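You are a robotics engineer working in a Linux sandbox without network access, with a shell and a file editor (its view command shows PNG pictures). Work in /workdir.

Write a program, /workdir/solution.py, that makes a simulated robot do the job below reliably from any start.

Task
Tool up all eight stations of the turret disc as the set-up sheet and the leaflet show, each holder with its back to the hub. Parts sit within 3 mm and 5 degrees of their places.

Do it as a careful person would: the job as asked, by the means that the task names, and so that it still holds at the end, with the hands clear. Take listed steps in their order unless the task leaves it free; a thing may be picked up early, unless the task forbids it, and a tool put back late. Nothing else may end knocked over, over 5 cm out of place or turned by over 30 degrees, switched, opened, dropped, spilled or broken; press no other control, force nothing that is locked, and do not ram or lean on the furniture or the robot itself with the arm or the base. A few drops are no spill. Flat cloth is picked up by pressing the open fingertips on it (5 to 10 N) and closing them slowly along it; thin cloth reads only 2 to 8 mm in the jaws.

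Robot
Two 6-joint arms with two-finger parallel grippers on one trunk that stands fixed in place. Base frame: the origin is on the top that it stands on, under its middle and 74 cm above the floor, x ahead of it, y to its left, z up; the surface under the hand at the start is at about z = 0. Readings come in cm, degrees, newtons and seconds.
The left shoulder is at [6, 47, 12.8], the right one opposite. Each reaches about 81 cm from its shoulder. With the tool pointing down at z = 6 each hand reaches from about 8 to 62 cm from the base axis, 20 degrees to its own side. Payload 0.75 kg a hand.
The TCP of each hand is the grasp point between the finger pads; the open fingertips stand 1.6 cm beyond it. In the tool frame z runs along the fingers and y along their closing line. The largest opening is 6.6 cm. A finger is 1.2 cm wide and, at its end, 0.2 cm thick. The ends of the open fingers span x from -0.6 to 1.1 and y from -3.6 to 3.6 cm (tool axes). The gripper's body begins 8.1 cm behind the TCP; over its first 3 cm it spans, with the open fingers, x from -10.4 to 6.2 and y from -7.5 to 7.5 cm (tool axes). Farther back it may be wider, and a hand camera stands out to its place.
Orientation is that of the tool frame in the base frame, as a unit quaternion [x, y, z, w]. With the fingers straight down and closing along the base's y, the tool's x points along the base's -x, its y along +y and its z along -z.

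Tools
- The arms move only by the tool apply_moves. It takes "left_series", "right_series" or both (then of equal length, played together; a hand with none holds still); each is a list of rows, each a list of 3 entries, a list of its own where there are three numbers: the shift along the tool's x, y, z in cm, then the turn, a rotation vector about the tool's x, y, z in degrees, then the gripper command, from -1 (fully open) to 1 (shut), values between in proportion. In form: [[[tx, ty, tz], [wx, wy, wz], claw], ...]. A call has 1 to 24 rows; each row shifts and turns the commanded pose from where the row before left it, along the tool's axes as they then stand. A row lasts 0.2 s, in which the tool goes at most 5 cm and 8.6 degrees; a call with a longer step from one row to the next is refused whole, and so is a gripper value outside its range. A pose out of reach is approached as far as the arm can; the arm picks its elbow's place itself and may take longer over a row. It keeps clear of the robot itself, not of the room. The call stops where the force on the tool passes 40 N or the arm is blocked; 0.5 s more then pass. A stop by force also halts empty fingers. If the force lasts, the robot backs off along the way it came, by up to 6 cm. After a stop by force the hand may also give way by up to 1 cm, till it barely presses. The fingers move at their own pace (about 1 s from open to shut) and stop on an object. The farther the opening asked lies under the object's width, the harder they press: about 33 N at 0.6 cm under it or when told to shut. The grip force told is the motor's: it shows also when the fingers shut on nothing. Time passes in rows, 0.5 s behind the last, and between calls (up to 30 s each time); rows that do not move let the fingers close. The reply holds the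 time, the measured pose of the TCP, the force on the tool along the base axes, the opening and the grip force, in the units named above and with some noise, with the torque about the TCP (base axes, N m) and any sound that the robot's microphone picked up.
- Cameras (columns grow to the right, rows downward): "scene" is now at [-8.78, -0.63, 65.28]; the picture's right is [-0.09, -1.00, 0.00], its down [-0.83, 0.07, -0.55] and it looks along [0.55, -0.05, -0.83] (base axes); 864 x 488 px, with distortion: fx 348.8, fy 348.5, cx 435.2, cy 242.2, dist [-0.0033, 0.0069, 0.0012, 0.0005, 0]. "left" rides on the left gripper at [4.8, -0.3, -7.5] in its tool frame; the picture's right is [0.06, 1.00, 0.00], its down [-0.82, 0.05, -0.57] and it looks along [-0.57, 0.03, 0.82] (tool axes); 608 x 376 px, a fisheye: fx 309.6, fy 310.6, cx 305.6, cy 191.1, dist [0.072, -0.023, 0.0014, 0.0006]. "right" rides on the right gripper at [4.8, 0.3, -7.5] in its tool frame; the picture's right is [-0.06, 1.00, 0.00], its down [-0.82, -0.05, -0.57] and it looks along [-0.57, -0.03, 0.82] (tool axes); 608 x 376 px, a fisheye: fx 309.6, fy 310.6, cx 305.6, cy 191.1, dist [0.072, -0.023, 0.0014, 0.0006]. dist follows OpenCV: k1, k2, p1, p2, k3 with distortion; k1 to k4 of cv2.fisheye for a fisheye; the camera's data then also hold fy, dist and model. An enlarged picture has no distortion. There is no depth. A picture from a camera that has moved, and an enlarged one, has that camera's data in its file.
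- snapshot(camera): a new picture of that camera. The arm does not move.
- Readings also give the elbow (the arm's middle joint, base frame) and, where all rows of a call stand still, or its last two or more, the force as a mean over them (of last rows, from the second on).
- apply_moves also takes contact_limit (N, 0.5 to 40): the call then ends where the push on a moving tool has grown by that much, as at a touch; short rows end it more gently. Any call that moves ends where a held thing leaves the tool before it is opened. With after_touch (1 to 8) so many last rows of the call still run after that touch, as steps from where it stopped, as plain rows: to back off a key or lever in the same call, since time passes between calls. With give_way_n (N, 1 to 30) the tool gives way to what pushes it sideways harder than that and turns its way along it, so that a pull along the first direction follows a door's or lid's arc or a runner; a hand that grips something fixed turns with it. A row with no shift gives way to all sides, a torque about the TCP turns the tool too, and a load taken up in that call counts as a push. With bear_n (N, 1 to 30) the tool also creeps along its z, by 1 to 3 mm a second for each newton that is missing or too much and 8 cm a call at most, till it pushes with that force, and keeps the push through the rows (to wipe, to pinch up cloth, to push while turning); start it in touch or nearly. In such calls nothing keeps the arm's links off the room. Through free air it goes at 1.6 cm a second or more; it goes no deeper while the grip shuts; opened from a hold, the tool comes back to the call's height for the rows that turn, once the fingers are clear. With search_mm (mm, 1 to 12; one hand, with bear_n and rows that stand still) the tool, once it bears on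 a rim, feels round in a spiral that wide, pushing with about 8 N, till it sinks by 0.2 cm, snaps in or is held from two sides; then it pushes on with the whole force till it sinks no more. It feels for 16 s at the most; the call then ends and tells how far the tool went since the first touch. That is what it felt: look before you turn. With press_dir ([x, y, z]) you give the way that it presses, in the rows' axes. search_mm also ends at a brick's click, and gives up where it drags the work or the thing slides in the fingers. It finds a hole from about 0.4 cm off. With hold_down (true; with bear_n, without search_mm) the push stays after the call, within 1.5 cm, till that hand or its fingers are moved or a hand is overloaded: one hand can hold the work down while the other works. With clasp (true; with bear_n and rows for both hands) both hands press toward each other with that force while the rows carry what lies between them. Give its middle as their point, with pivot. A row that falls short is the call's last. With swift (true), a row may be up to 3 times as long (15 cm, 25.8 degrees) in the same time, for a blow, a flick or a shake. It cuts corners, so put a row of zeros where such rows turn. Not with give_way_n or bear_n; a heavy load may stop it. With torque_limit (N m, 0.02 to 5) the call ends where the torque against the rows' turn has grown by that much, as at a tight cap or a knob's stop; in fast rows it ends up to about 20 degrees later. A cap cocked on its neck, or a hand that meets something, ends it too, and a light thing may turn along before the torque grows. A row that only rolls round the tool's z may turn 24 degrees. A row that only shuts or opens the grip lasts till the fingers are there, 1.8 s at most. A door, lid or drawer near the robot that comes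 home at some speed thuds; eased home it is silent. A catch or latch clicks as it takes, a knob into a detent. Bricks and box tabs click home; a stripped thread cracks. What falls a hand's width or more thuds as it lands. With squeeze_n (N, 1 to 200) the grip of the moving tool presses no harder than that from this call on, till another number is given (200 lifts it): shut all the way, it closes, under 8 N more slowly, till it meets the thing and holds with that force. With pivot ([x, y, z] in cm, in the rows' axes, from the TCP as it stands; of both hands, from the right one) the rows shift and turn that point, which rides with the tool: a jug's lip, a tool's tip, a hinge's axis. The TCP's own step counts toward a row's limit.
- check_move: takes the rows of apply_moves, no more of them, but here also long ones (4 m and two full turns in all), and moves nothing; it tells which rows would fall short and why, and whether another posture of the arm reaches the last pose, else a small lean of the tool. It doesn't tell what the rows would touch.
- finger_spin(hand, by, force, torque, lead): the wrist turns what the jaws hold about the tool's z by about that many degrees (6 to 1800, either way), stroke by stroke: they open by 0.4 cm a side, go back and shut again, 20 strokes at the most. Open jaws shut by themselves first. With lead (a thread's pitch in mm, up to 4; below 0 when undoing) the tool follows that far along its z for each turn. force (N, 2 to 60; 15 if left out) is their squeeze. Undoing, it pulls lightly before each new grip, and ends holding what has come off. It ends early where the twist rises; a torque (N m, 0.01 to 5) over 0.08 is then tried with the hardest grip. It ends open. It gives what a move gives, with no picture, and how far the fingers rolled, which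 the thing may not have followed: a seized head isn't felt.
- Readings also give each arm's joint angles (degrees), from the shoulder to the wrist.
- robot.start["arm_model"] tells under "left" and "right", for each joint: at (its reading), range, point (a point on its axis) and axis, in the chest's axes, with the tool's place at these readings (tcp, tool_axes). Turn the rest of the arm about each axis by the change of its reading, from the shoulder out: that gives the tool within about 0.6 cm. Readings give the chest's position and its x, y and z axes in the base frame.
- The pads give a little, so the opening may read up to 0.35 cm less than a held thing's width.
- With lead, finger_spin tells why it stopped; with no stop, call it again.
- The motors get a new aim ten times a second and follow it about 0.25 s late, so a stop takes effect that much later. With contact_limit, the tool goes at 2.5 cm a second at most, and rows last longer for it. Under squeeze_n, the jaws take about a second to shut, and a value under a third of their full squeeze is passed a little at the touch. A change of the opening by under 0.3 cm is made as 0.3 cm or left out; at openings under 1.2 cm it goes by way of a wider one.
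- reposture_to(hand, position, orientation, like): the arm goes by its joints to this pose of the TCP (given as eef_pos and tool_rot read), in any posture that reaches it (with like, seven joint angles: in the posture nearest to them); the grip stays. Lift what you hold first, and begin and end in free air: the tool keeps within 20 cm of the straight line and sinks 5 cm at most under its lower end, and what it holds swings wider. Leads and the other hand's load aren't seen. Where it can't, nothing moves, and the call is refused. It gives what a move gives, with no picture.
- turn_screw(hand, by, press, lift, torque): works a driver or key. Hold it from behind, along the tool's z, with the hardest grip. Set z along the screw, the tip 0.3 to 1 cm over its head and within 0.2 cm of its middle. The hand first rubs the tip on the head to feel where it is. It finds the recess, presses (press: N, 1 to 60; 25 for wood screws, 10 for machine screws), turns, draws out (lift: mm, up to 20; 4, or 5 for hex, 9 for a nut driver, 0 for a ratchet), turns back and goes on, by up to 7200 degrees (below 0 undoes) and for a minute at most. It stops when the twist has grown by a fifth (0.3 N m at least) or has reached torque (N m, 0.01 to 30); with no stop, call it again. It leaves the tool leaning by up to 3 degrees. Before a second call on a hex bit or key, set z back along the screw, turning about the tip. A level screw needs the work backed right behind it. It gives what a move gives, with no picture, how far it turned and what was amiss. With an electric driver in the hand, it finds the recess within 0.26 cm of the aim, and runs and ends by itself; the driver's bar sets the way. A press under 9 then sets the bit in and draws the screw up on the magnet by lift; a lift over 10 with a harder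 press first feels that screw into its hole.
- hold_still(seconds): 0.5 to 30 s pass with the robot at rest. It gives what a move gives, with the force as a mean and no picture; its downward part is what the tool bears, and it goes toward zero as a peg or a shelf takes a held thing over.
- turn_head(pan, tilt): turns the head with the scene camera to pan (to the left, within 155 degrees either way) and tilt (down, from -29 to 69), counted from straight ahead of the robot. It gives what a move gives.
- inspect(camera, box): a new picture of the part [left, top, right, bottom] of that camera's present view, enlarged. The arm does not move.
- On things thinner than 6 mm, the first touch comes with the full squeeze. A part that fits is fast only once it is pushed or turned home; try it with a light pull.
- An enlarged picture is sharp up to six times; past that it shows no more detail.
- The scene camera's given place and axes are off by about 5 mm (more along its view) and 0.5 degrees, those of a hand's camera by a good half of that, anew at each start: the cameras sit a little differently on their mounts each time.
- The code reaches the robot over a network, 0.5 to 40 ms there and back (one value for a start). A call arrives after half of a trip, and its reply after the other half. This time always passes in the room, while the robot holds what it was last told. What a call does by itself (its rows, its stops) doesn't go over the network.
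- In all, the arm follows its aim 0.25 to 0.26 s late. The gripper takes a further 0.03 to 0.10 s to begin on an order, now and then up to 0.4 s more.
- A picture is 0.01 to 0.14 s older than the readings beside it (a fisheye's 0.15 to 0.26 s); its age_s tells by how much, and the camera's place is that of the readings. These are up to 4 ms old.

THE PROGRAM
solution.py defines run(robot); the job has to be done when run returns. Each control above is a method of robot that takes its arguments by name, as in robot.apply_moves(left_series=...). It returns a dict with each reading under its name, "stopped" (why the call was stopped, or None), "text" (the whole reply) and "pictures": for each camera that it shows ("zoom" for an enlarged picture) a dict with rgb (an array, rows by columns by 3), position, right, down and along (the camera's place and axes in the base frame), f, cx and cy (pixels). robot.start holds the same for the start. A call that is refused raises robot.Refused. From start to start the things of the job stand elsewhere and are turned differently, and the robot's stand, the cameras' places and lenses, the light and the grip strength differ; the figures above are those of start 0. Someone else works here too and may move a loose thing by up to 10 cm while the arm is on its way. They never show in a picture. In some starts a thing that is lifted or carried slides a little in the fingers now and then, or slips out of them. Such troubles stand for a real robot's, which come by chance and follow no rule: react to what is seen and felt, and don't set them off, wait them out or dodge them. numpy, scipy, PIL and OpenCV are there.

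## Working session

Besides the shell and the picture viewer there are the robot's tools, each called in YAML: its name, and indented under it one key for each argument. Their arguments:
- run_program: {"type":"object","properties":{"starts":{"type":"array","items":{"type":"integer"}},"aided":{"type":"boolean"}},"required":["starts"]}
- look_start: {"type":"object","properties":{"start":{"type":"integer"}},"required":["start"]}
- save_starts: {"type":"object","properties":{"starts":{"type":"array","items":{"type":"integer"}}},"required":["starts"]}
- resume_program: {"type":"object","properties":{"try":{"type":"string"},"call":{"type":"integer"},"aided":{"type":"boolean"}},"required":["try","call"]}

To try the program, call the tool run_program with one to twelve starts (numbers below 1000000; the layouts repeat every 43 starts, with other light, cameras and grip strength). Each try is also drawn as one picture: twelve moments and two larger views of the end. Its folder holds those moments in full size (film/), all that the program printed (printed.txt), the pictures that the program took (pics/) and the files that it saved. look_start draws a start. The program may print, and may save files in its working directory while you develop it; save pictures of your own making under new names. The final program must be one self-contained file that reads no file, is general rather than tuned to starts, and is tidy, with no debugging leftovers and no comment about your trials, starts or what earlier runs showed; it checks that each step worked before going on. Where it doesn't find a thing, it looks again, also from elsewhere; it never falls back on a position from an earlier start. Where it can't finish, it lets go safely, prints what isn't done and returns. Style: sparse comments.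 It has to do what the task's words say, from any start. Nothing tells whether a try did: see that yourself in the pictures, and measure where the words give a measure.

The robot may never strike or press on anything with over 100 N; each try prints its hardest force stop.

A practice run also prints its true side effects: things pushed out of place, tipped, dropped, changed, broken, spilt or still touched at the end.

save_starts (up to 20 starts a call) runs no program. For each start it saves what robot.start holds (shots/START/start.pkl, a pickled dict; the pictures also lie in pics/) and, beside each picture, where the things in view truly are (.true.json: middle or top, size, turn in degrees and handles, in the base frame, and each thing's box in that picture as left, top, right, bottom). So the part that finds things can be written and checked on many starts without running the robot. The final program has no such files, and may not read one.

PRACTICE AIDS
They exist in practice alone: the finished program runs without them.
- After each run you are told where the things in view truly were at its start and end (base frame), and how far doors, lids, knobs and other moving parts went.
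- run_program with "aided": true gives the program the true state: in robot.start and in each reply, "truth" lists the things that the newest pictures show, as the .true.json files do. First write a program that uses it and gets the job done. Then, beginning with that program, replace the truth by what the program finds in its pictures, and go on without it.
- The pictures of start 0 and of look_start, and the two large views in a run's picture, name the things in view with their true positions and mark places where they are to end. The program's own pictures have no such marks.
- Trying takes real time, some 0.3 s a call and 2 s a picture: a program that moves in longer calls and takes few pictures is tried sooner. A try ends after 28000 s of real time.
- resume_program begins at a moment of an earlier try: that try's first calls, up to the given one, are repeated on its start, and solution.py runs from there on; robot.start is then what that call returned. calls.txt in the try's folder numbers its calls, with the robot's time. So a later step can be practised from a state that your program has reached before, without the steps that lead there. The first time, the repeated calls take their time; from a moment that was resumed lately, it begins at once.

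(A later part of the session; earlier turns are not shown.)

View /workdir/tmp/m204.png

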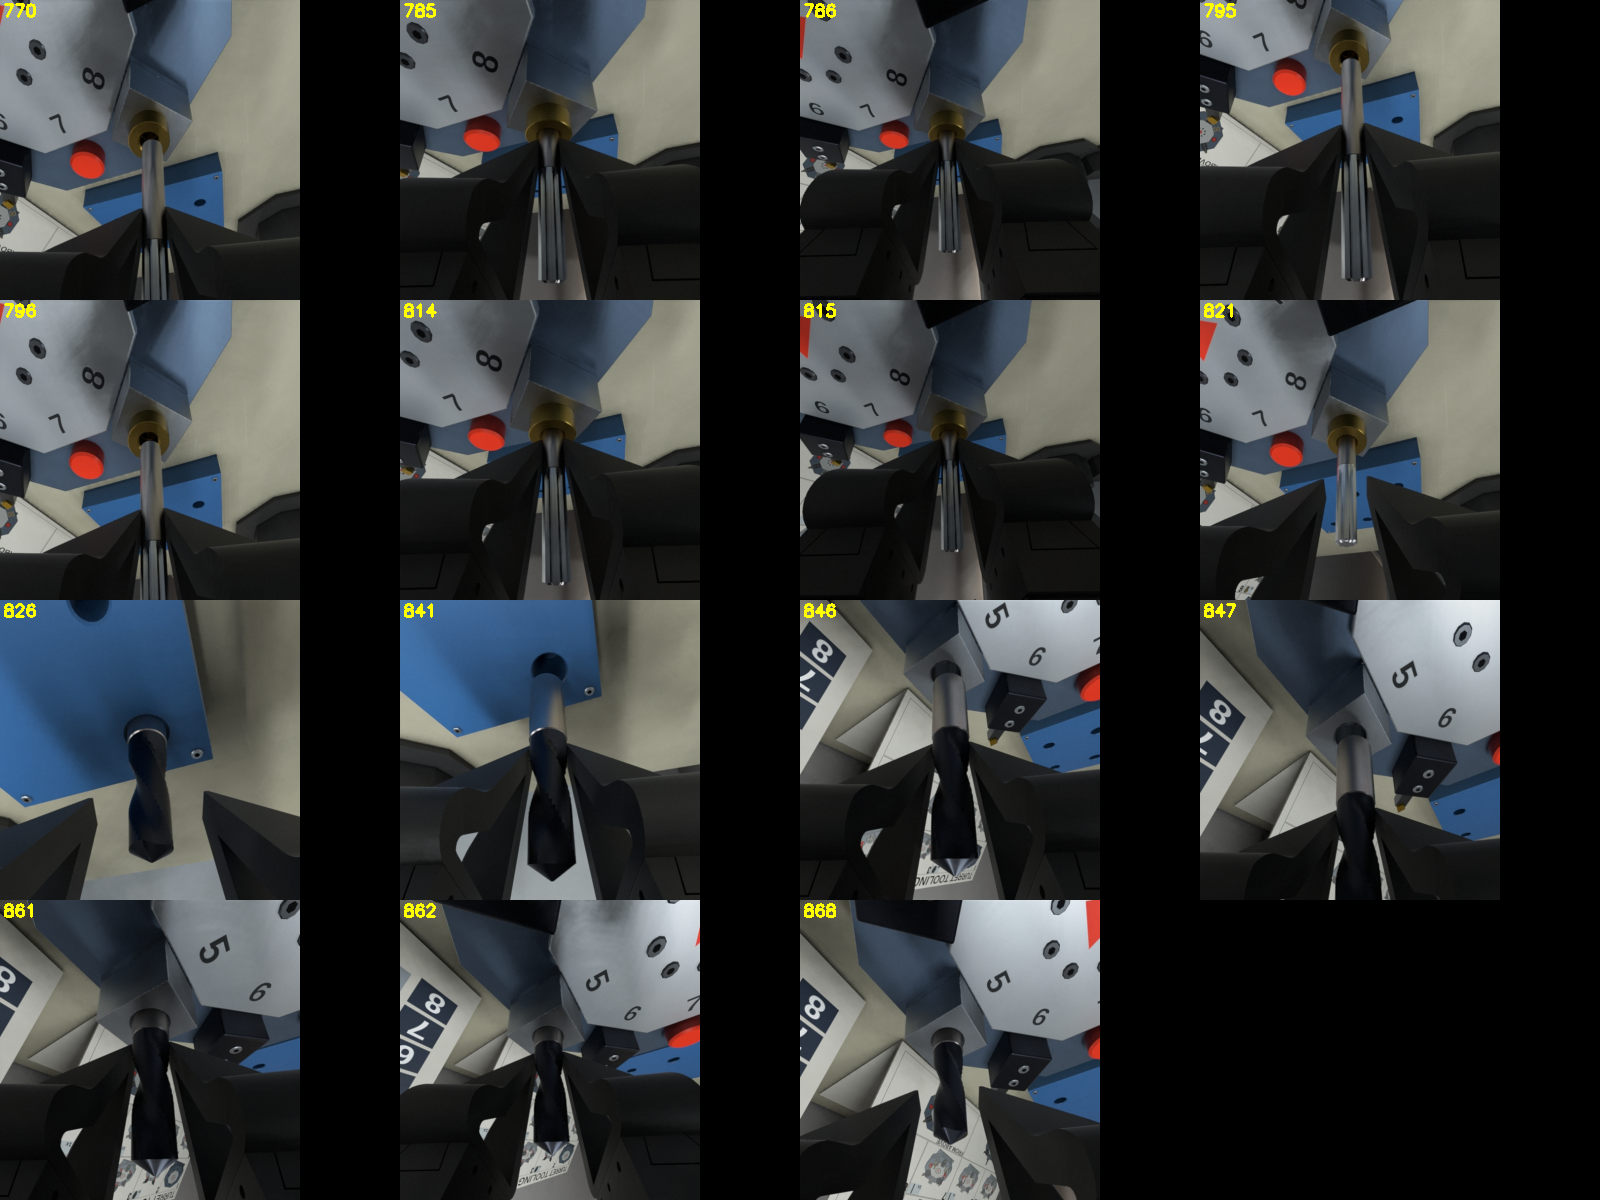

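View /workdir/tmp/m209a.png

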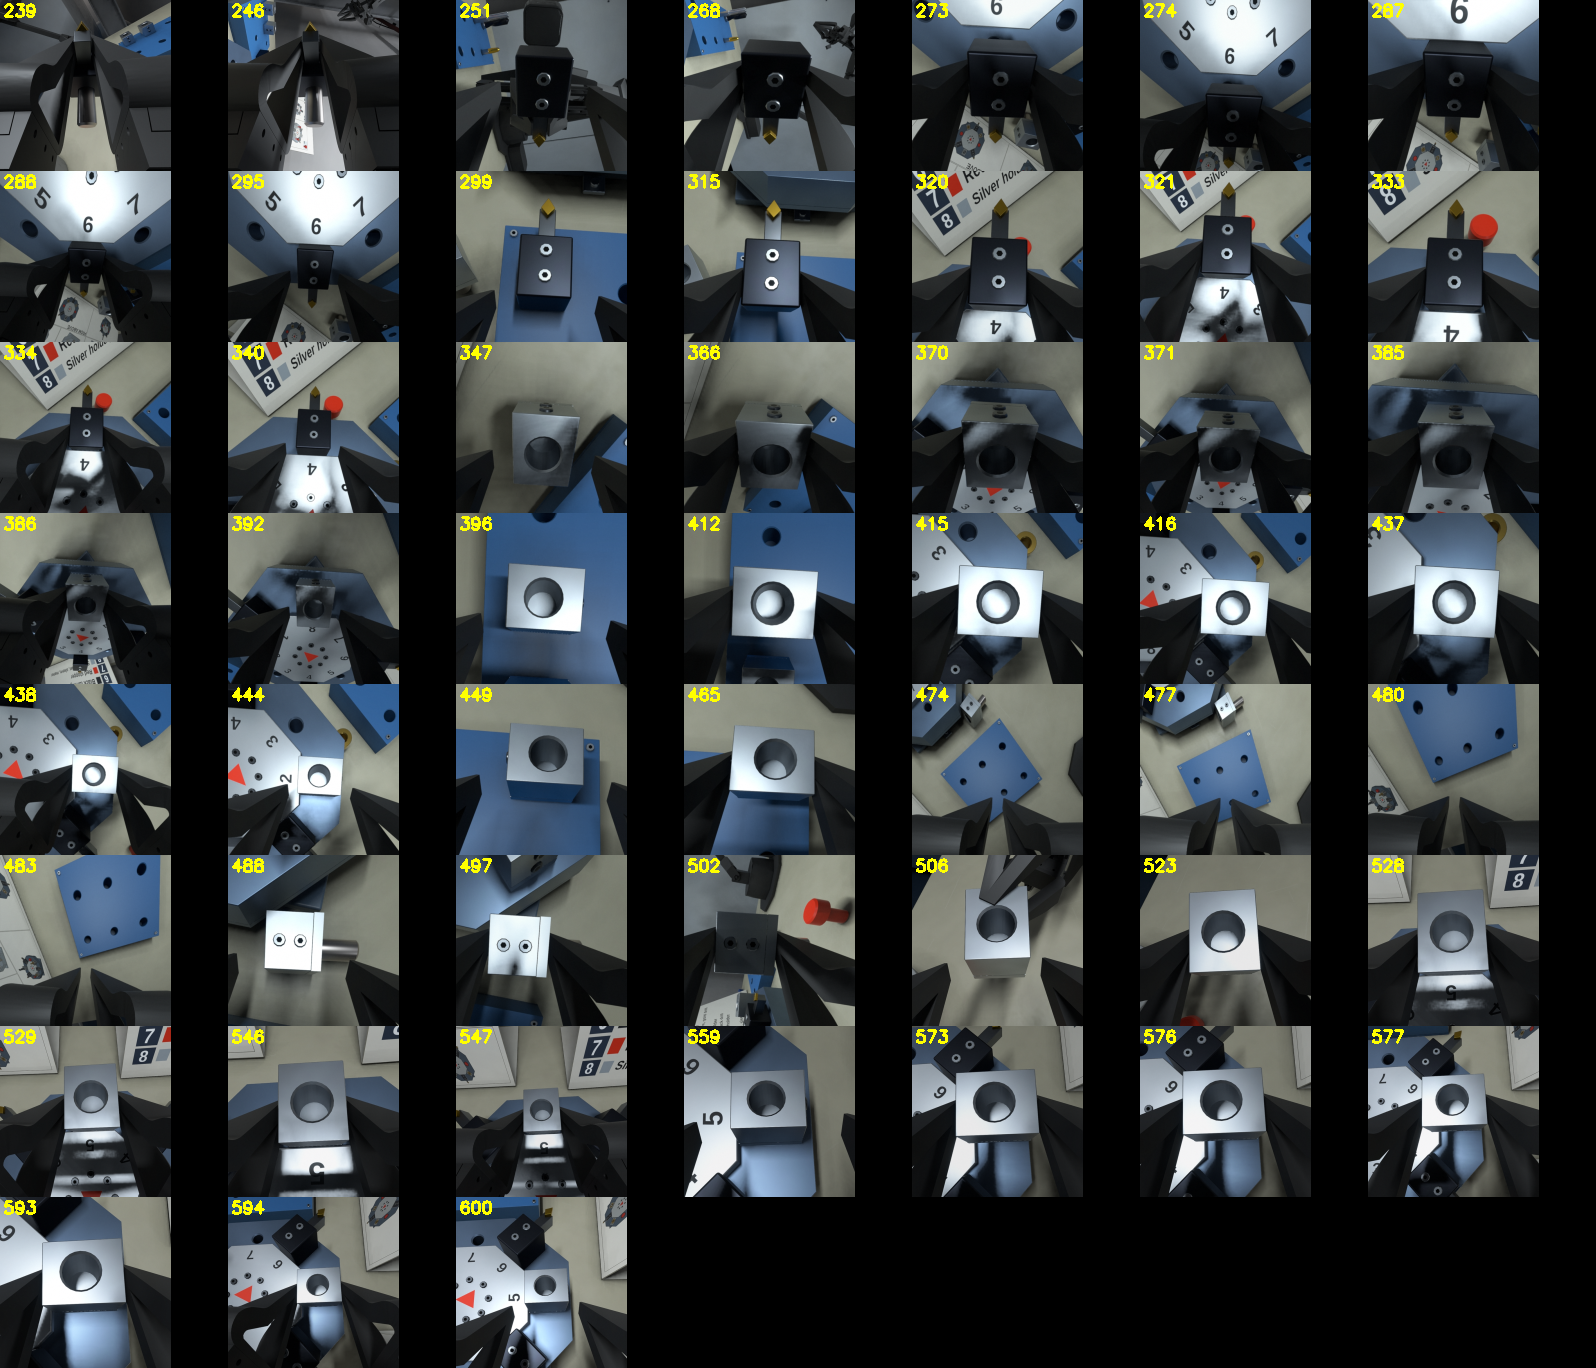

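View /workdir/tmp/m209b.png

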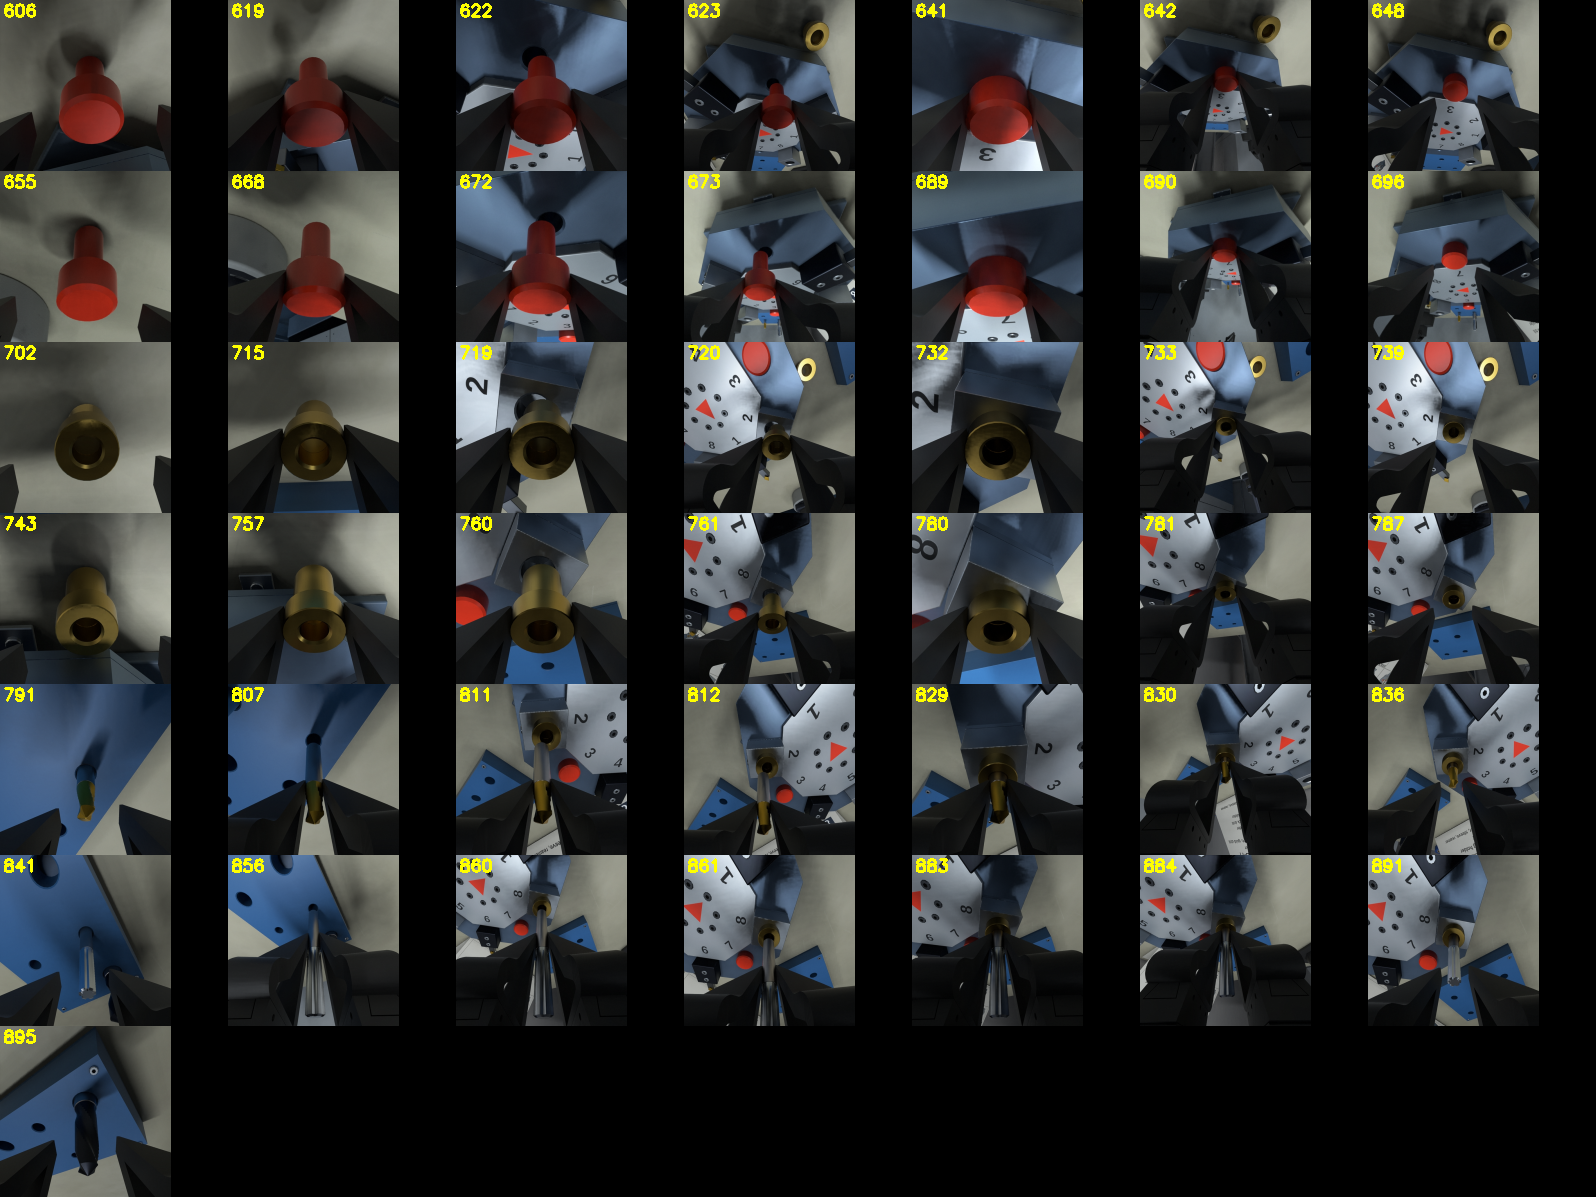

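```bash
cd /workdir; cp solution.py tmp/final_037.py; rm -rf tmp/src_037; cp -r src tmp/src_037; cat build.py; cat tmp/sm; cat tmp/lg; python3 build.py; wc -l solution.py; df -h . | tail -1
```

```text
import glob,re,sys
src=''.join(open(f).read() for f in sorted(glob.glob('/workdir/src/*.py')))
if 'final' in sys.argv:
    out=[l for l in src.split('\n') if not re.match(r'\s*dbg[.(]',l)]
    open('/workdir/solution.py','w').write('\n'.join(out)); compile('\n'.join(out),'solution','exec')
else:
    open('/workdir/dev/sol.py','w').write(src.replace('import itertools\n','import itertools; from dbg import dbg\n',1))
    if 'lib' not in sys.argv: open('/workdir/solution.py','w').write('''import os,sys,shutil; os.environ['OPENBLAS_NUM_THREADS']='1'; sys.path.insert(0,'/workdir/dev')
import sol
from dbg import dbg,Spy
def run(robot):
    shutil.copy(sol.__file__,'sol_used.py'); robot=Spy(robot); dbg.open(robot)
    import exp1
    try: (exp1 if os.getcwd().split('start')[-1] in %r else sol).run(robot)
    finally: dbg.close()
'''%[a for a in sys.argv if a.isdigit()])
#!/bin/bash
# summary of a batch
for d in /workdir/runs/$1_start*; do r=$(basename $d); echo "== $r $(tail -1 $d/printed.txt | cut -c1-100)"; /workdir/tmp/lg $r 'TROUBLE\|narrow way\|no way\|no line\|end:\|push (0\.\|push (-\|push (0, -\|push (0, 0\.\|push (0, 0) [1-9]\|push (0, 0) 0\.[3-9]' 150 | head -${2:-14}; done
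#!/bin/bash
grep "${2:-PLAN\|TROUBLE\|STOP\|push\|  seat\|grip\|in hole\|see [lho][oef][olf]\|no way\|no line\|check_move}" /workdir/runs/$1/log.txt | sed 's/  */ /g; s/\[ /[/g; s/ \]/]/g; s/black holder/BLK/; s/silver holder/SLV/; s/leaning/ln/; s/turned/yaw/' | cut -c1-${3:-170}
8 solution.py
/dev/vda        252G  8.8G   73G  11% /
```

run_program:
  starts: [209,211,212,213,214,215,216,217,218,219,220,221]
  aided: true

```text
start 209: the program ran to its end; ended at 885 s after 717 calls; force stops 0; side effects: none; picture: runs/038_start209/film.png
truly, at the start (base frame, cm): black turning holder middle [28.0, 23.0, 3.6], turned -90.0 degrees; black turning holder middle [35.0, 23.0, 3.6], turned -90.0 degrees; black turning holder middle [42.0, 23.0, 3.6], turned -90.0 degrees; silver boring holder middle [28.0, 34.1, 3.9], turned -90.0 degrees; silver boring holder middle [35.0, 34.1, 3.9], turned -90.0 degrees; silver boring holder middle [50.0, 23.4, 3.3], turned -61.0 degrees; red station stopper middle [10.8, -2.4, 2.4], turned -161.0 degrees; red station stopper middle [46.8, -14.3, 2.4], turned -75.0 degrees; brass sleeve middle [19.9, -23.1, 1.9], turned -8.0 degrees; brass sleeve middle [32.8, -14.5, 1.9], turned -22.0 degrees; gold spot drill middle [30.5, -34.0, 4.3], turned -90.0 degrees; long reamer middle [37.5, -34.0, 6.2], turned -90.0 degrees; thick black drill middle [37.5, -40.0, 5.7], turned -90.0 degrees; set-up sheet middle [64.8, -27.0, 13.3], turned -89.0 degrees; leaflet middle [66.9, 27.2, 13.3], turned -91.0 degrees
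truly, at the end (base frame, cm): black turning holder middle [25.6, 0.0, 7.0], turned -180.0 degrees; black turning holder middle [45.1, 8.0, 7.0], turned 45.0 degrees; black turning holder middle [45.0, -8.0, 7.0], turned -45.0 degrees; silver boring holder middle [30.0, -7.0, 7.3], turned -136.0 degrees; silver boring holder middle [46.8, 0.0, 7.3], turned 0.0 degrees; silver boring holder middle [30.1, 6.9, 7.3], turned 136.0 degrees; red station stopper middle [37.0, 9.4, 6.4], turned -102.0 degrees; red station stopper middle [37.0, -9.4, 6.4], turned 105.0 degrees; brass sleeve middle [30.1, -6.9, 9.9], turned -98.0 degrees; brass sleeve middle [30.1, 6.8, 9.9], turned -30.0 degrees; gold spot drill middle [30.1, -6.9, 11.5], turned 105.0 degrees; long reamer middle [30.1, 6.8, 13.4], turned 60.0 degrees; thick black drill middle [46.7, 0.0, 12.9], turned -33.0 degrees
All eight stations are tooled up.

start 211: the program ran to its end; ended at 1026 s after 806 calls; force stops 0; side effects: none; picture: runs/038_start211/film.png
truly, at the start (base frame, cm): black turning holder middle [12.4, 28.9, 1.8], turned 106.0 degrees; black turning holder middle [30.0, 18.0, 3.6], turned -90.0 degrees; black turning holder middle [45.8, 24.9, 1.3], turned 2.0 degrees; silver boring holder middle [14.4, 9.0, 3.3], turned 10.0 degrees; silver boring holder middle [30.0, 29.1, 3.9], turned -90.0 degrees; silver boring holder middle [45.2, 16.3, 3.3], turned -165.0 degrees; red station stopper middle [42.6, -27.9, 2.4], turned 168.0 degrees; red station stopper middle [43.6, -50.6, 2.4], turned 112.0 degrees; brass sleeve middle [37.3, -20.4, 1.9], turned -171.0 degrees; brass sleeve middle [31.5, -19.9, 1.9], turned -28.0 degrees; gold spot drill middle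 [25.5, -39.0, 4.3], turned -90.0 degrees; long reamer middle [32.5, -39.0, 6.2], turned -90.0 degrees; thick black drill middle [32.5, -45.0, 5.7], turned -90.0 degrees; leaflet middle [61.2, 21.4, 13.3], turned -92.0 degrees; set-up sheet middle [57.9, -26.7, 13.3], turned -93.0 degrees
truly, at the end (base frame, cm): black turning holder middle [20.6, -5.0, 7.0], turned 180.0 degrees; black turning holder middle [40.1, 3.1, 7.0], turned 44.0 degrees; black turning holder middle [40.1, -13.0, 7.0], turned -45.0 degrees; silver boring holder middle [25.1, -11.9, 7.3], turned -135.0 degrees; silver boring holder middle [41.8, -5.0, 7.3], turned 0.0 degrees; silver boring holder middle [25.1, 2.0, 7.3], turned 135.0 degrees; red station stopper middle [32.0, -14.4, 6.4], turned -57.0 degrees; red station stopper middle [32.0, 4.4, 6.4], turned 109.0 degrees; brass sleeve middle [25.1, -11.8, 9.9], turned 24.0 degrees; brass sleeve middle [25.1, 1.9, 9.9], turned 18.0 degrees; gold spot drill middle [25.1, -11.8, 11.5], turned 164.0 degrees; long reamer middle [25.1, 1.8, 13.4], turned -150.0 degrees; thick black drill middle [41.7, -5.0, 12.9], turned -120.0 degrees; set-up sheet middle [57.9, -26.7, 13.3], turned -93.0 degrees
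All eight stations are tooled up.

start 212: the program ran to its end; ended at 939 s after 749 calls; force stops 0; side effects: none; picture: runs/038_start212/film.png
truly, at the start (base frame, cm): black turning holder middle [18.6, 34.8, 2.9], turned 8.0 degrees; black turning holder middle [30.0, 23.0, 3.6], turned -90.0 degrees; black turning holder middle [45.0, 24.5, 1.8], turned 57.0 degrees; silver boring holder middle [10.2, 18.1, 3.3], turned -53.0 degrees; silver boring holder middle [30.0, 34.1, 3.9], turned -90.0 degrees; silver boring holder middle [37.0, 34.1, 3.9], turned -90.0 degrees; red station stopper middle [24.1, -16.1, 1.5], turned -179.0 degrees; red station stopper middle [27.0, -48.7, 2.4], turned -20.0 degrees; brass sleeve middle [41.9, -20.6, 1.9], turned -178.0 degrees; brass sleeve middle [16.9, -13.9, 1.9], turned -173.0 degrees; gold spot drill middle [25.5, -34.0, 4.3], turned -90.0 degrees; long reamer middle [32.5, -34.0, 6.2], turned -90.0 degrees; thick black drill middle [32.5, -40.0, 5.7], turned -90.0 degrees; set-up sheet middle [58.7, -26.2, 13.3], turned -89.0 degrees; leaflet middle [61.3, 23.6, 13.3], turned -88.0 degrees
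truly, at the end (base frame, cm): black turning holder middle [20.6, 0.0, 7.0], turned 180.0 degrees; black turning holder middle [40.1, 8.0, 7.0], turned 45.0 degrees; black turning holder middle [40.0, -8.1, 7.0], turned -45.0 degrees; silver boring holder middle [25.0, 6.9, 7.3], turned 136.0 degrees; silver boring holder middle [41.8, 0.0, 7.3], turned 0.0 degrees; silver boring holder middle [25.1, -6.9, 7.3], turned -134.0 degrees; red station stopper middle [32.0, 9.4, 6.4], turned 11.0 degrees; red station stopper middle [32.0, -9.4, 6.4], turned 161.0 degrees; brass sleeve middle [25.2, -6.8, 9.9], turned 30.0 degrees; brass sleeve middle [25.1, 6.8, 9.9], turned -174.0 degrees; gold spot drill middle [25.2, -6.8, 11.5], turned 30.0 degrees; long reamer middle [25.1, 6.8, 13.4], turned 150.0 degrees; thick black drill middle [41.7, 0.0, 12.9], turned -150.0 degrees
All eight stations are tooled up.

start 213: the program ran to its end; ended at 929 s after 768 calls; force stops 0; side effects: none; picture: runs/038_start213/film.png
truly, at the start (base frame, cm): black turning holder middle [5.2, 29.7, 1.8], turned 176.0 degrees; black turning holder middle [30.0, 28.0, 3.6], turned -90.0 degrees; black turning holder middle [37.0, 28.0, 3.6], turned -90.0 degrees; silver boring holder middle [23.0, 39.1, 3.9], turned -90.0 degrees; silver boring holder middle [30.0, 39.1, 3.9], turned -90.0 degrees; silver boring holder middle [45.5, 35.6, 3.3], turned 140.0 degrees; red station stopper middle [35.3, -46.1, 2.4], turned 175.0 degrees; red station stopper middle [41.3, -16.8, 2.4], turned 160.0 degrees; brass sleeve middle [14.8, 1.5, 1.9], turned 122.0 degrees; brass sleeve middle [17.4, -14.1, 1.9], turned 42.0 degrees; gold spot drill middle [25.5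, -29.0, 4.3], turned -90.0 degrees; long reamer middle [32.5, -29.0, 6.2], turned -90.0 degrees; thick black drill middle [32.5, -35.0, 5.7], turned -90.0 degrees; set-up sheet middle [60.4, -19.6, 13.3], turned -92.0 degrees; leaflet middle [62.6, 32.0, 13.3], turned -89.0 degrees
truly, at the end (base frame, cm): black turning holder middle [40.1, -3.0, 7.0], turned -45.0 degrees; black turning holder middle [40.0, 13.1, 7.0], turned 45.0 degrees; black turning holder middle [20.6, 5.0, 7.0], turned -179.0 degrees; silver boring holder middle [25.1, -1.9, 7.3], turned -135.0 degrees; silver boring holder middle [41.8, 5.0, 7.3], turned 0.0 degrees; silver boring holder middle [25.1, 11.9, 7.3], turned 135.0 degrees; red station stopper middle [32.0, -4.4, 6.4], turned -35.0 degrees; red station stopper middle [32.0, 14.4, 6.4], turned 131.0 degrees; brass sleeve middle [25.2, 11.8, 9.9], turned 136.0 degrees; brass sleeve middle [25.2, -1.9, 9.9], turned -20.0 degrees; gold spot drill middle [25.1, -1.9, 11.5], turned 150.0 degrees; long reamer middle [25.2, 11.8, 13.4], turned -165.0 degrees; thick black drill middle [41.7, 5.0, 12.9], turned -179.0 degrees
All eight stations are tooled up.

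start 214: the program ran to its end; ended at 937 s after 778 calls; force stops 0; side effects: none; picture: runs/038_start214/film.png
truly, at the start (base frame, cm): black turning holder middle [19.5, 20.9, 1.8], turned -33.0 degrees; black turning holder middle [38.1, 40.6, 1.3], turned 179.0 degrees; black turning holder middle [49.8, 37.8, 1.8], turned -10.0 degrees; silver boring holder middle [28.0, 34.1, 3.9], turned -90.0 degrees; silver boring holder middle [35.0, 34.1, 3.9], turned -90.0 degrees; silver boring holder middle [50.4, 23.2, 3.3], turned -122.0 degrees; red station stopper middle [40.6, -14.8, 2.4], turned 103.0 degrees; red station stopper middle [46.6, -36.7, 2.4], turned 1.0 degrees; brass sleeve middle [47.0, -23.9, 1.9], turned -170.0 degrees; brass sleeve middle [26.1, -25.2, 1.9], turned 73.0 degrees; gold spot drill middle [30.5, -34.0, 4.3], turned -90.0 degrees; long reamer middle [37.5, -34.0, 6.2], turned -90.0 degrees; thick black drill middle [37.5, -40.0, 5.7], turned -90.0 degrees; set-up sheet middle [65.0, -25.3, 13.3], turned -87.0 degrees; leaflet middle [66.2, 29.6, 13.3], turned -89.0 degrees
truly, at the end (base frame, cm): black turning holder middle [45.1, 8.1, 7.0], turned 45.0 degrees; black turning holder middle [45.0, -8.1, 7.0], turned -45.0 degrees; black turning holder middle [25.6, 0.0, 7.0], turned 180.0 degrees; silver boring holder middle [30.1, -6.9, 7.3], turned -135.0 degrees; silver boring holder middle [46.8, 0.0, 7.3], turned 1.0 degrees; silver boring holder middle [30.1, 6.9, 7.3], turned 135.0 degrees; red station stopper middle [37.0, 9.4, 6.4], turned 102.0 degrees; red station stopper middle [37.0, -9.4, 6.4], turned 2.0 degrees; brass sleeve middle [30.1, -6.9, 9.9], turned 130.0 degrees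; brass sleeve middle [30.2, 6.8, 9.9], turned 150.0 degrees; gold spot drill middle [30.1, -6.9, 11.5], turned -15.0 degrees; long reamer middle [30.2, 6.9, 13.4], turned 165.0 degrees; thick black drill middle [46.7, 0.1, 12.9], turned 150.0 degrees
All eight stations are tooled up.

start 215: the program ran to its end; ended at 988 s after 795 calls; force stops 0; side effects: none; picture: runs/038_start215/film.png
truly, at the start (base frame, cm): black turning holder middle [7.6, 22.1, 1.8], turned -159.0 degrees; black turning holder middle [30.0, 18.0, 3.6], turned -90.0 degrees; black turning holder middle [45.4, 26.8, 1.3], turned -84.0 degrees; silver boring holder middle [8.1, 33.1, 3.3], turned -87.0 degrees; silver boring holder middle [30.0, 29.1, 3.9], turned -90.0 degrees; silver boring holder middle [37.0, 29.1, 3.9], turned -90.0 degrees; red station stopper middle [28.9, -56.4, 2.4], turned 138.0 degrees; red station stopper middle [39.8, -35.0, 2.4], turned 64.0 degrees; brass sleeve middle [4.5, -19.8, 1.9], turned -5.0 degrees; brass sleeve middle [14.0, -26.9, 1.9], turned 56.0 degrees; gold spot drill middle [25.5, -39.0, 4.3], turned -90.0 degrees; long reamer middle [32.5, -39.0, 6.2], turned -90.0 degrees; thick black drill middle [32.5, -45.0, 5.7], turned -90.0 degrees; set-up sheet middle [57.6, -27.5, 13.3], turned -96.0 degrees; leaflet middle [61.4, 25.2, 13.3], turned -93.0 degrees
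truly, at the end (base frame, cm): black turning holder middle [40.0, -13.1, 7.0], turned -45.0 degrees; black turning holder middle [40.1, 3.1, 7.0], turned 45.0 degrees; black turning holder middle [20.6, -5.0, 7.0], turned -180.0 degrees; silver boring holder middle [25.1, 2.0, 7.3], turned 135.0 degrees; silver boring holder middle [41.8, -5.0, 7.3], turned -1.0 degrees; silver boring holder middle [25.1, -12.0, 7.3], turned -135.0 degrees; red station stopper middle [32.0, 4.4, 6.4], turned -172.0 degrees; red station stopper middle [32.0, -14.4, 6.4], turned -147.0 degrees; brass sleeve middle [25.2, 1.9, 9.9], turned -46.0 degrees; brass sleeve middle [25.2, -11.9, 9.9], turned 58.0 degrees; gold spot drill middle [25.2, -11.9, 11.5], turned 75.0 degrees; long reamer middle [25.2, 1.9, 13.4], turned -105.0 degrees; thick black drill middle [41.7, -5.0, 12.9], turned 150.0 degrees; set-up sheet middle [57.6, -27.5, 13.3], turned -96.0 degrees
All eight stations are tooled up.

start 216: the program ran to its end; ended at 982 s after 762 calls; force stops 0; side effects: none; picture: runs/038_start216/film.png
truly, at the start (base frame, cm): black turning holder middle [19.0, 33.5, 1.8], turned -25.0 degrees; black turning holder middle [35.0, 23.0, 3.6], turned -90.0 degrees; black turning holder middle [51.1, 38.1, 1.8], turned 158.0 degrees; silver boring holder middle [28.0, 34.1, 3.9], turned -90.0 degrees; silver boring holder middle [35.0, 34.1, 3.9], turned -90.0 degrees; silver boring holder middle [42.0, 34.1, 3.9], turned -90.0 degrees; red station stopper middle [23.0, -18.0, 2.4], turned 113.0 degrees; red station stopper middle [39.0, -17.3, 2.4], turned -29.0 degrees; brass sleeve middle [47.1, -30.5, 1.9], turned 132.0 degrees; brass sleeve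 middle [30.5, -15.0, 1.9], turned -41.0 degrees; gold spot drill middle [30.5, -34.0, 4.3], turned -90.0 degrees; long reamer middle [37.5, -34.0, 6.2], turned -90.0 degrees; thick black drill middle [37.5, -40.0, 5.7], turned -90.0 degrees; set-up sheet middle [61.4, -24.3, 13.3], turned -92.0 degrees; leaflet middle [66.3, 26.1, 13.3], turned -89.0 degrees
truly, at the end (base frame, cm): black turning holder middle [25.6, 0.0, 7.0], turned 180.0 degrees; black turning holder middle [45.0, 8.1, 7.0], turned 45.0 degrees; black turning holder middle [45.1, -8.1, 7.0], turned -45.0 degrees; silver boring holder middle [30.1, -6.9, 7.3], turned -135.0 degrees; silver boring holder middle [30.1, 6.9, 7.3], turned 136.0 degrees; silver boring holder middle [46.8, 0.0, 7.3], turned 0.0 degrees; red station stopper middle [37.0, 9.4, 6.4], turned 100.0 degrees; red station stopper middle [37.0, -9.4, 6.4], turned -15.0 degrees; brass sleeve middle [30.2, -6.8, 9.9], turned -46.0 degrees; brass sleeve middle [30.2, 6.8, 9.9], turned -10.0 degrees; gold spot drill middle [30.2, -6.8, 11.5], turned -164.0 degrees; long reamer middle [30.2, 6.8, 13.4], turned 16.0 degrees; thick black drill middle [46.7, 0.0, 12.9], turned -90.0 degrees
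All eight stations are tooled up.

start 217: the program ran to its end; ended at 1062 s after 808 calls; force stops 0; side effects: none; picture: runs/038_start217/film.png
truly, at the start (base frame, cm): black turning holder middle [6.1, 11.0, 1.8], turned -122.0 degrees; black turning holder middle [30.0, 28.0, 3.6], turned -90.0 degrees; black turning holder middle [30.1, 53.5, 1.3], turned 142.0 degrees; silver boring holder middle [4.1, 19.1, 3.3], turned 32.0 degrees; silver boring holder middle [30.0, 39.1, 3.9], turned -90.0 degrees; silver boring holder middle [37.0, 39.1, 3.9], turned -90.0 degrees; red station stopper middle [19.6, -14.0, 1.5], turned 83.0 degrees; red station stopper middle [40.2, -10.1, 2.4], turned 55.0 degrees; brass sleeve middle [14.5, 1.1, 1.9], turned -122.0 degrees; brass sleeve middle [43.9, -26.4, 1.9], turned -174.0 degrees; gold spot drill middle [25.5, -29.0, 4.3], turned -90.0 degrees; long reamer middle [32.5, -29.0, 6.2], turned -90.0 degrees; thick black drill middle [32.5, -35.0, 5.7], turned -90.0 degrees; set-up sheet middle [58.3, -16.8, 13.3], turned -90.0 degrees; masking tape middle [63.0, -51.0, 1.3], turned -90.0 degrees
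truly, at the end (base frame, cm): black turning holder middle [20.6, 5.0, 7.0], turned 180.0 degrees; black turning holder middle [40.1, 13.1, 7.0], turned 45.0 degrees; black turning holder middle [40.1, -3.1, 7.0], turned -45.0 degrees; silver boring holder middle [25.1, 12.0, 7.3], turned 135.0 degrees; silver boring holder middle [25.1, -2.0, 7.3], turned -135.0 degrees; silver boring holder middle [41.8, 5.0, 7.3], turned 0.0 degrees; red station stopper middle [32.0, 14.4, 6.4], turned -49.0 degrees; red station stopper middle [32.0, -4.4, 6.4], turned 41.0 degrees; brass sleeve middle [25.2, 11.9, 9.9], turned -96.0 degrees; brass sleeve middle [25.1, -1.9, 9.9], turned -20.0 degrees; gold spot drill middle [25.2, -1.8, 11.5], turned 76.0 degrees; long reamer middle [25.2, 11.9, 13.4], turned 105.0 degrees; thick black drill middle [41.7, 5.0, 12.9], turned 75.0 degrees; leaflet middle [55.1, 38.5, 13.3], turned -87.0 degrees
All eight stations are tooled up.

start 218: the program ran to its end; ended at 989 s after 795 calls; force stops 0; side effects: none; picture: runs/038_start218/film.png
truly, at the start (base frame, cm): black turning holder middle [11.5, 14.3, 1.8], turned 152.0 degrees; black turning holder middle [35.0, 18.0, 3.6], turned -90.0 degrees; black turning holder middle [38.0, 42.6, 1.3], turned 67.0 degrees; silver boring holder middle [28.0, 29.1, 3.9], turned -90.0 degrees; silver boring holder middle [35.0, 29.1, 3.9], turned -90.0 degrees; silver boring holder middle [42.0, 29.1, 3.9], turned -90.0 degrees; red station stopper middle [49.3, -32.9, 2.4], turned 135.0 degrees; red station stopper middle [35.6, -51.4, 2.4], turned 83.0 degrees; brass sleeve middle [17.1, -37.2, 1.9], turned 60.0 degrees; brass sleeve middle [16.0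, -15.7, 1.9], turned 69.0 degrees; gold spot drill middle [30.5, -39.0, 4.3], turned -90.0 degrees; long reamer middle [37.5, -39.0, 6.2], turned -90.0 degrees; thick black drill middle [37.5, -45.0, 5.7], turned -90.0 degrees; set-up sheet middle [65.6, -26.8, 13.3], turned -95.0 degrees; leaflet middle [59.8, 19.1, 13.3], turned -86.0 degrees
truly, at the end (base frame, cm): black turning holder middle [45.1, -13.1, 7.0], turned -45.0 degrees; black turning holder middle [25.6, -5.0, 7.0], turned 180.0 degrees; black turning holder middle [45.1, 3.1, 7.0], turned 45.0 degrees; silver boring holder middle [46.8, -5.0, 7.3], turned 0.0 degrees; silver boring holder middle [30.1, -11.9, 7.3], turned -135.0 degrees; silver boring holder middle [30.0, 1.9, 7.3], turned 135.0 degrees; red station stopper middle [37.0, 4.4, 6.4], turned -60.0 degrees; red station stopper middle [37.0, -14.4, 6.4], turned 83.0 degrees; brass sleeve middle [30.2, -11.8, 9.9], turned -30.0 degrees; brass sleeve middle [30.1, 1.8, 9.9], turned -21.0 degrees; gold spot drill middle [30.2, -11.8, 11.5], turned 45.0 degrees; long reamer middle [30.1, 1.8, 13.4], turned 111.0 degrees; thick black drill middle [46.7, -5.0, 12.9], turned 104.0 degrees
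All eight stations are tooled up.

start 219: the program ran to its end; ended at 883 s after 724 calls; force stops 0; side effects: none; picture: runs/038_start219/film.png
truly, at the start (base frame, cm): black turning holder middle [15.3, 31.6, 1.3], turned 53.0 degrees; black turning holder middle [30.0, 23.0, 3.6], turned -90.0 degrees; black turning holder middle [37.0, 23.0, 3.6], turned -90.0 degrees; silver boring holder middle [29.2, 42.9, 3.3], turned 87.0 degrees; silver boring holder middle [30.0, 34.1, 3.9], turned -90.0 degrees; silver boring holder middle [37.0, 34.1, 3.9], turned -90.0 degrees; red station stopper middle [17.8, -22.9, 2.4], turned 81.0 degrees; red station stopper middle [44.0, -33.8, 2.4], turned -51.0 degrees; brass sleeve middle [17.7, -13.7, 1.9], turned -14.0 degrees; brass sleeve middle [33.0, -17.6, 1.9], turned -26.0 degrees; gold spot drill middle [25.5, -34.0, 4.3], turned -90.0 degrees; long reamer middle [32.5, -34.0, 6.2], turned -90.0 degrees; thick black drill middle [32.5, -40.0, 5.7], turned -90.0 degrees; leaflet middle [58.4, 22.7, 13.3], turned -84.0 degrees; set-up sheet middle [60.2, -25.1, 13.3], turned -96.0 degrees
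truly, at the end (base frame, cm): black turning holder middle [40.1, -8.0, 7.0], turned -45.0 degrees; black turning holder middle [20.6, 0.0, 7.0], turned -180.0 degrees; black turning holder middle [40.1, 8.0, 7.0], turned 45.0 degrees; silver boring holder middle [25.1, 6.9, 7.3], turned 135.0 degrees; silver boring holder middle [25.1, -6.9, 7.3], turned -135.0 degrees; silver boring holder middle [41.8, 0.0, 7.3], turned 0.0 degrees; red station stopper middle [32.0, -9.4, 6.4], turned -173.0 degrees; red station stopper middle [32.0, 9.4, 6.4], turned -131.0 degrees; brass sleeve middle [25.2, -6.8, 9.9], turned -10.0 degrees; brass sleeve middle [25.1, 6.9, 9.9], turned 142.0 degrees; gold spot drill middle [25.2, -6.9, 11.5], turned 15.0 degrees; long reamer middle [25.1, 6.9, 13.4], turned 179.0 degrees; thick black drill middle [41.7, -0.1, 12.9], turned -179.0 degrees
All eight stations are tooled up.

start 220: the program ran to its end; ended at 976 s after 770 calls; force stops 0; side effects: none; picture: runs/038_start220/film.png
truly, at the start (base frame, cm): black turning holder middle [31.8, 52.1, 1.8], turned 126.0 degrees; black turning holder middle [35.0, 23.0, 3.6], turned -90.0 degrees; black turning holder middle [49.1, 30.6, 1.8], turned -86.0 degrees; silver boring holder middle [6.2, 26.4, 3.3], turned 58.0 degrees; silver boring holder middle [35.0, 34.1, 3.9], turned -90.0 degrees; silver boring holder middle [42.0, 34.1, 3.9], turned -90.0 degrees; red station stopper middle [16.8, -17.4, 2.4], turned -125.0 degrees; red station stopper middle [24.0, -14.6, 2.4], turned -2.0 degrees; brass sleeve middle [50.6, 15.1, 1.9], turned 174.0 degrees; brass sleeve middle [21.6, -27.4, 1.9], turned -67.0 degrees; gold spot drill middle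 [30.5, -34.0, 4.3], turned -90.0 degrees; long reamer middle [37.5, -34.0, 6.2], turned -90.0 degrees; thick black drill middle [37.5, -40.0, 5.7], turned -90.0 degrees; set-up sheet middle [60.9, -23.8, 13.3], turned -89.0 degrees; leaflet middle [67.0, 23.4, 13.3], turned -92.0 degrees
truly, at the end (base frame, cm): black turning holder middle [45.1, 8.0, 7.0], turned 44.0 degrees; black turning holder middle [25.6, 0.0, 7.0], turned 180.0 degrees; black turning holder middle [45.0, -8.1, 7.0], turned -45.0 degrees; silver boring holder middle [30.1, -6.9, 7.3], turned -134.0 degrees; silver boring holder middle [46.8, 0.0, 7.3], turned -1.0 degrees; silver boring holder middle [30.1, 6.9, 7.3], turned 135.0 degrees; red station stopper middle [37.0, 9.4, 6.4], turned -155.0 degrees; red station stopper middle [37.0, -9.4, 6.4], turned -92.0 degrees; brass sleeve middle [30.2, 6.8, 9.9], turned 8.0 degrees; brass sleeve middle [30.1, -6.8, 9.9], turned 7.0 degrees; gold spot drill middle [30.1, -6.8, 11.5], turned -150.0 degrees; long reamer middle [30.2, 6.8, 13.4], turned 29.0 degrees; thick black drill middle [46.7, -0.1, 12.9], turned -91.0 degrees
All eight stations are tooled up.

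start 221: the program ran to its end; ended at 1222 s after 926 calls; force stops 0; side effects: none; picture: runs/038_start221/film.png
truly, at the start (base frame, cm): black turning holder middle [20.3, 30.2, 1.8], turned 39.0 degrees; black turning holder middle [35.0, 13.0, 3.6], turned -90.0 degrees; black turning holder middle [52.6, 9.8, 3.8], turned 163.0 degrees; silver boring holder middle [15.8, 25.6, 3.3], turned 158.0 degrees; silver boring holder middle [35.0, 24.1, 3.9], turned -90.0 degrees; silver boring holder middle [49.9, 22.4, 3.3], turned 170.0 degrees; red station stopper middle [25.3, -46.5, 2.4], turned -43.0 degrees; red station stopper middle [49.4, -22.3, 2.4], turned 102.0 degrees; brass sleeve middle [20.1, -19.9, 1.9], turned -85.0 degrees; brass sleeve middle [48.7, -37.4, 1.9], turned 54.0 degrees; gold spot drill middle [30.5, -44.0, 4.3], turned -90.0 degrees; long reamer middle [37.5, -44.0, 6.2], turned -90.0 degrees; thick black drill middle [37.5, -50.0, 5.7], turned -90.0 degrees; leaflet middle [65.3, 19.7, 13.3], turned -90.0 degrees; set-up sheet middle [65.6, -32.0, 13.3], turned -87.0 degrees
truly, at the end (base frame, cm): black turning holder middle [25.6, -10.0, 7.0], turned 180.0 degrees; black turning holder middle [45.0, -18.0, 7.0], turned -45.0 degrees; black turning holder middle [45.1, -1.9, 7.0], turned 45.0 degrees; silver boring holder middle [30.1, -16.9, 7.3], turned -135.0 degrees; silver boring holder middle [30.1, -3.1, 7.3], turned 135.0 degrees; silver boring holder middle [46.8, -10.0, 7.3], turned 0.0 degrees; red station stopper middle [37.0, -19.4, 6.4], turned 61.0 degrees; red station stopper middle [37.0, -0.6, 6.4], turned 56.0 degrees; brass sleeve middle [30.2, -3.1, 9.9], turned -55.0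 degrees; brass sleeve middle [30.2, -16.8, 9.9], turned 174.0 degrees; gold spot drill middle [30.2, -16.9, 11.5], turned -15.0 degrees; long reamer middle [30.2, -3.1, 13.4], turned 179.0 degrees; thick black drill middle [46.7, -10.0, 12.9], turned -165.0 degrees
All eight stations are tooled up.
```

```bash
cd /workdir; tmp/sm 038 8; awk '{d=$2-p; p=$2; printf "%s:%s(%.1f) ", $1, substr($4,1,3), d}' runs/037_start209/calls.txt | tr ' ' '\n' | sed -n '425,580p' | tr '\n' ' '
```

```text
== 038_start209 All eight stations are tooled up.
[43 c30 p7] narrow way left 4 4.0
[55 c42 p11] narrow way left 5 4.0
[885 c717 p125] end: wall 1851 cpu 169 MB 230
== 038_start211 All eight stations are tooled up.
[1026 c806 p138] end: wall 2107 cpu 235 MB 251
== 038_start212 All eight stations are tooled up.
[939 c749 p131] end: wall 1941 cpu 180 MB 252
== 038_start213 All eight stations are tooled up.
[197 c127 p35] TROUBLE the brass sleeve is not where it was 
[929 c768 p135] end: wall 1882 cpu 153 MB 248
== 038_start214 All eight stations are tooled up.
[937 c778 p134] end: wall 1995 cpu 194 MB 257
== 038_start215 All eight stations are tooled up.
[58 c48 p13] narrow way left 4 4.0
[64 c51 p14] narrow way left 5 4.0
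[300 c219 p49] TROUBLE the left arm stopped: stopped in row 6 (left hand): the held thing left the tool; the commanded pose is now the measured one 
[481 c362 p72] narrow way left 5 3.0
[803 c635 p112] push (0, 0) 0.32
[988 c795 p136] end: wall 2048 cpu 197 MB 227
== 038_start216 All eight stations are tooled up.
[123 c89 p25] narrow way right 4 4.0
[982 c762 p131] end: wall 2040 cpu 187 MB 240
== 038_start217 All eight stations are tooled up.
[120 c82 p22] narrow way right 4 4.0
[127 c86 p23] narrow way right 4 4.0
[140 c98 p27] narrow way right 4 4.0
[297 c198 p44] TROUBLE the BLK had to be laid down 
[436 c295 p60] narrow way right 4 3.0
[1062 c808 p138] end: wall 2101 cpu 220 MB 240
== 038_start218 All eight stations are tooled up.
[61 c51 p14] narrow way left 4 4.0
[118 c80 p21] narrow way right 4 4.0
[250 c163 p40] no line left [-67.2 49.9 34.2 -2.4 96.2 114.4] [-66.7 55.6 17.2 -3.4 108.7 112.1] [0.03 -0.04 -3.07 0. -0. -0.]
[250 c163 p40] TROUBLE the left arm can't go on in a straight line 
[251 c164 p40] no line left [-67.2 49.9 33.6 -2.4 96.6 114.4] [-66.7 nan nan nan nan nan] [-0. 0. -4.5 0. 0. 0.]
[989 c795 p134] end: wall 2036 cpu 195 MB 241
== 038_start219 All eight stations are tooled up.
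[883 c724 p125] end: wall 1909 cpu 179 MB 246
== 038_start220 All eight stations are tooled up.
[63 c48 p13] narrow way left 4 4.0
[266 c180 p43] narrow way left 5 3.0
[976 c770 p131] end: wall 1970 cpu 161 MB 228
== 038_start221 All eight stations are tooled up.
[289 c204 p46] narrow way left 4 3.0
[1222 c926 p154] end: wall 2309 cpu 242 MB 244
425:app(2.5) 426:app(0.9) 427:app(0.9) 428:app(0.8) 429:app(1.3) 430:che(0.1) 431:app(2.1) 432:ins(0.0) 433:che(0.1) 434:app(1.9) 435:ins(0.0) 436:che(0.1) 437:app(1.7) 438:ins(0.0) 439:che(0.1) 440:app(1.3) 441:ins(0.0) 442:che(15.7) 443:app(2.9) 444:app(2.2) 445:ins(0.0) 446:che(0.1) 447:app(1.3) 448:app(1.1) 449:app(1.4) 450:app(1.1) 451:app(1.1) 452:app(1.1) 453:app(2.2) 454:ins(0.0) 455:che(0.2) 456:app(5.3) 457:app(1.0) 458:app(0.9) 459:ins(0.0) 460:che(0.1) 461:app(5.0) 462:app(1.1) 463:ins(0.0) 464:che(0.1) 465:app(1.1) 466:app(1.1) 467:app(1.4) 468:app(1.1) 469:app(1.1) 470:app(1.1) 471:app(1.0) 472:app(0.9) 473:app(0.9) 474:app(1.2) 475:app(1.5) 476:rep(0.7) 477:che(0.1) 478:app(4.9) 479:ins(0.0) 480:che(0.4) 481:app(5.4) 482:app(5.5) 483:app(1.1) 484:ins(0.0) 485:ins(0.2) 486:app(1.1) 487:app(1.0) 488:app(0.9) 489:app(0.9) 490:app(1.2) 491:app(0.9) 492:app(0.9) 493:app(1.1) 494:app(1.2) 495:app(1.1) 496:app(1.1) 497:app(1.1) 498:app(1.0) 499:app(1.1) 500:app(0.9) 501:ins(0.0) 502:ins(0.1) 503:app(1.0) 504:app(0.9) 505:app(1.2) 506:app(1.2) 507:app(0.9) 508:app(1.0) 509:app(2.1) 510:che(1.7) 511:app(5.4) 512:app(5.3) 513:app(0.9) 514:ins(0.0) 515:che(0.2) 516:app(1.5) 517:app(1.3) 518:app(1.4) 519:app(1.3) 520:app(1.1) 521:app(1.7) 522:app(1.1) 523:app(1.1) 524:app(1.1) 525:app(0.9) 526:app(1.6) 527:ins(0.0) 528:che(0.2) 529:app(0.9) 530:ins(0.0) 531:ins(0.1) 532:app(1.2) 533:app(0.9) 534:app(1.2) 535:app(1.1) 536:app(1.1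) 537:app(0.9) 538:app(1.2) 539:app(1.1) 540:app(1.1) 541:app(1.2) 542:app(1.1) 543:app(1.1) 544:app(0.9) 545:app(0.9) 546:app(1.0) 547:ins(0.0) 548:ins(0.1) 549:app(1.0) 550:app(0.9) 551:app(1.1) 552:app(1.6) 553:rep(0.7) 554:ins(0.1) 555:che(2.8) 556:app(5.3) 557:app(3.0) 558:app(0.7) 559:ins(0.0) 560:che(0.1) 561:app(1.1) 562:app(1.2) 563:app(1.1) 564:app(1.1) 565:app(1.0) 566:app(1.1) 567:app(1.1) 568:app(1.1) 569:app(1.2) 570:app(0.9) 571:app(1.5) 572:ins(0.0) 573:che(0.3) 574:app(2.5) 575:ins(0.0) 576:ins(0.1) 577:app(1.0) 578:app(0.9) 579:app(1.0) 580:app(0.9) 
```

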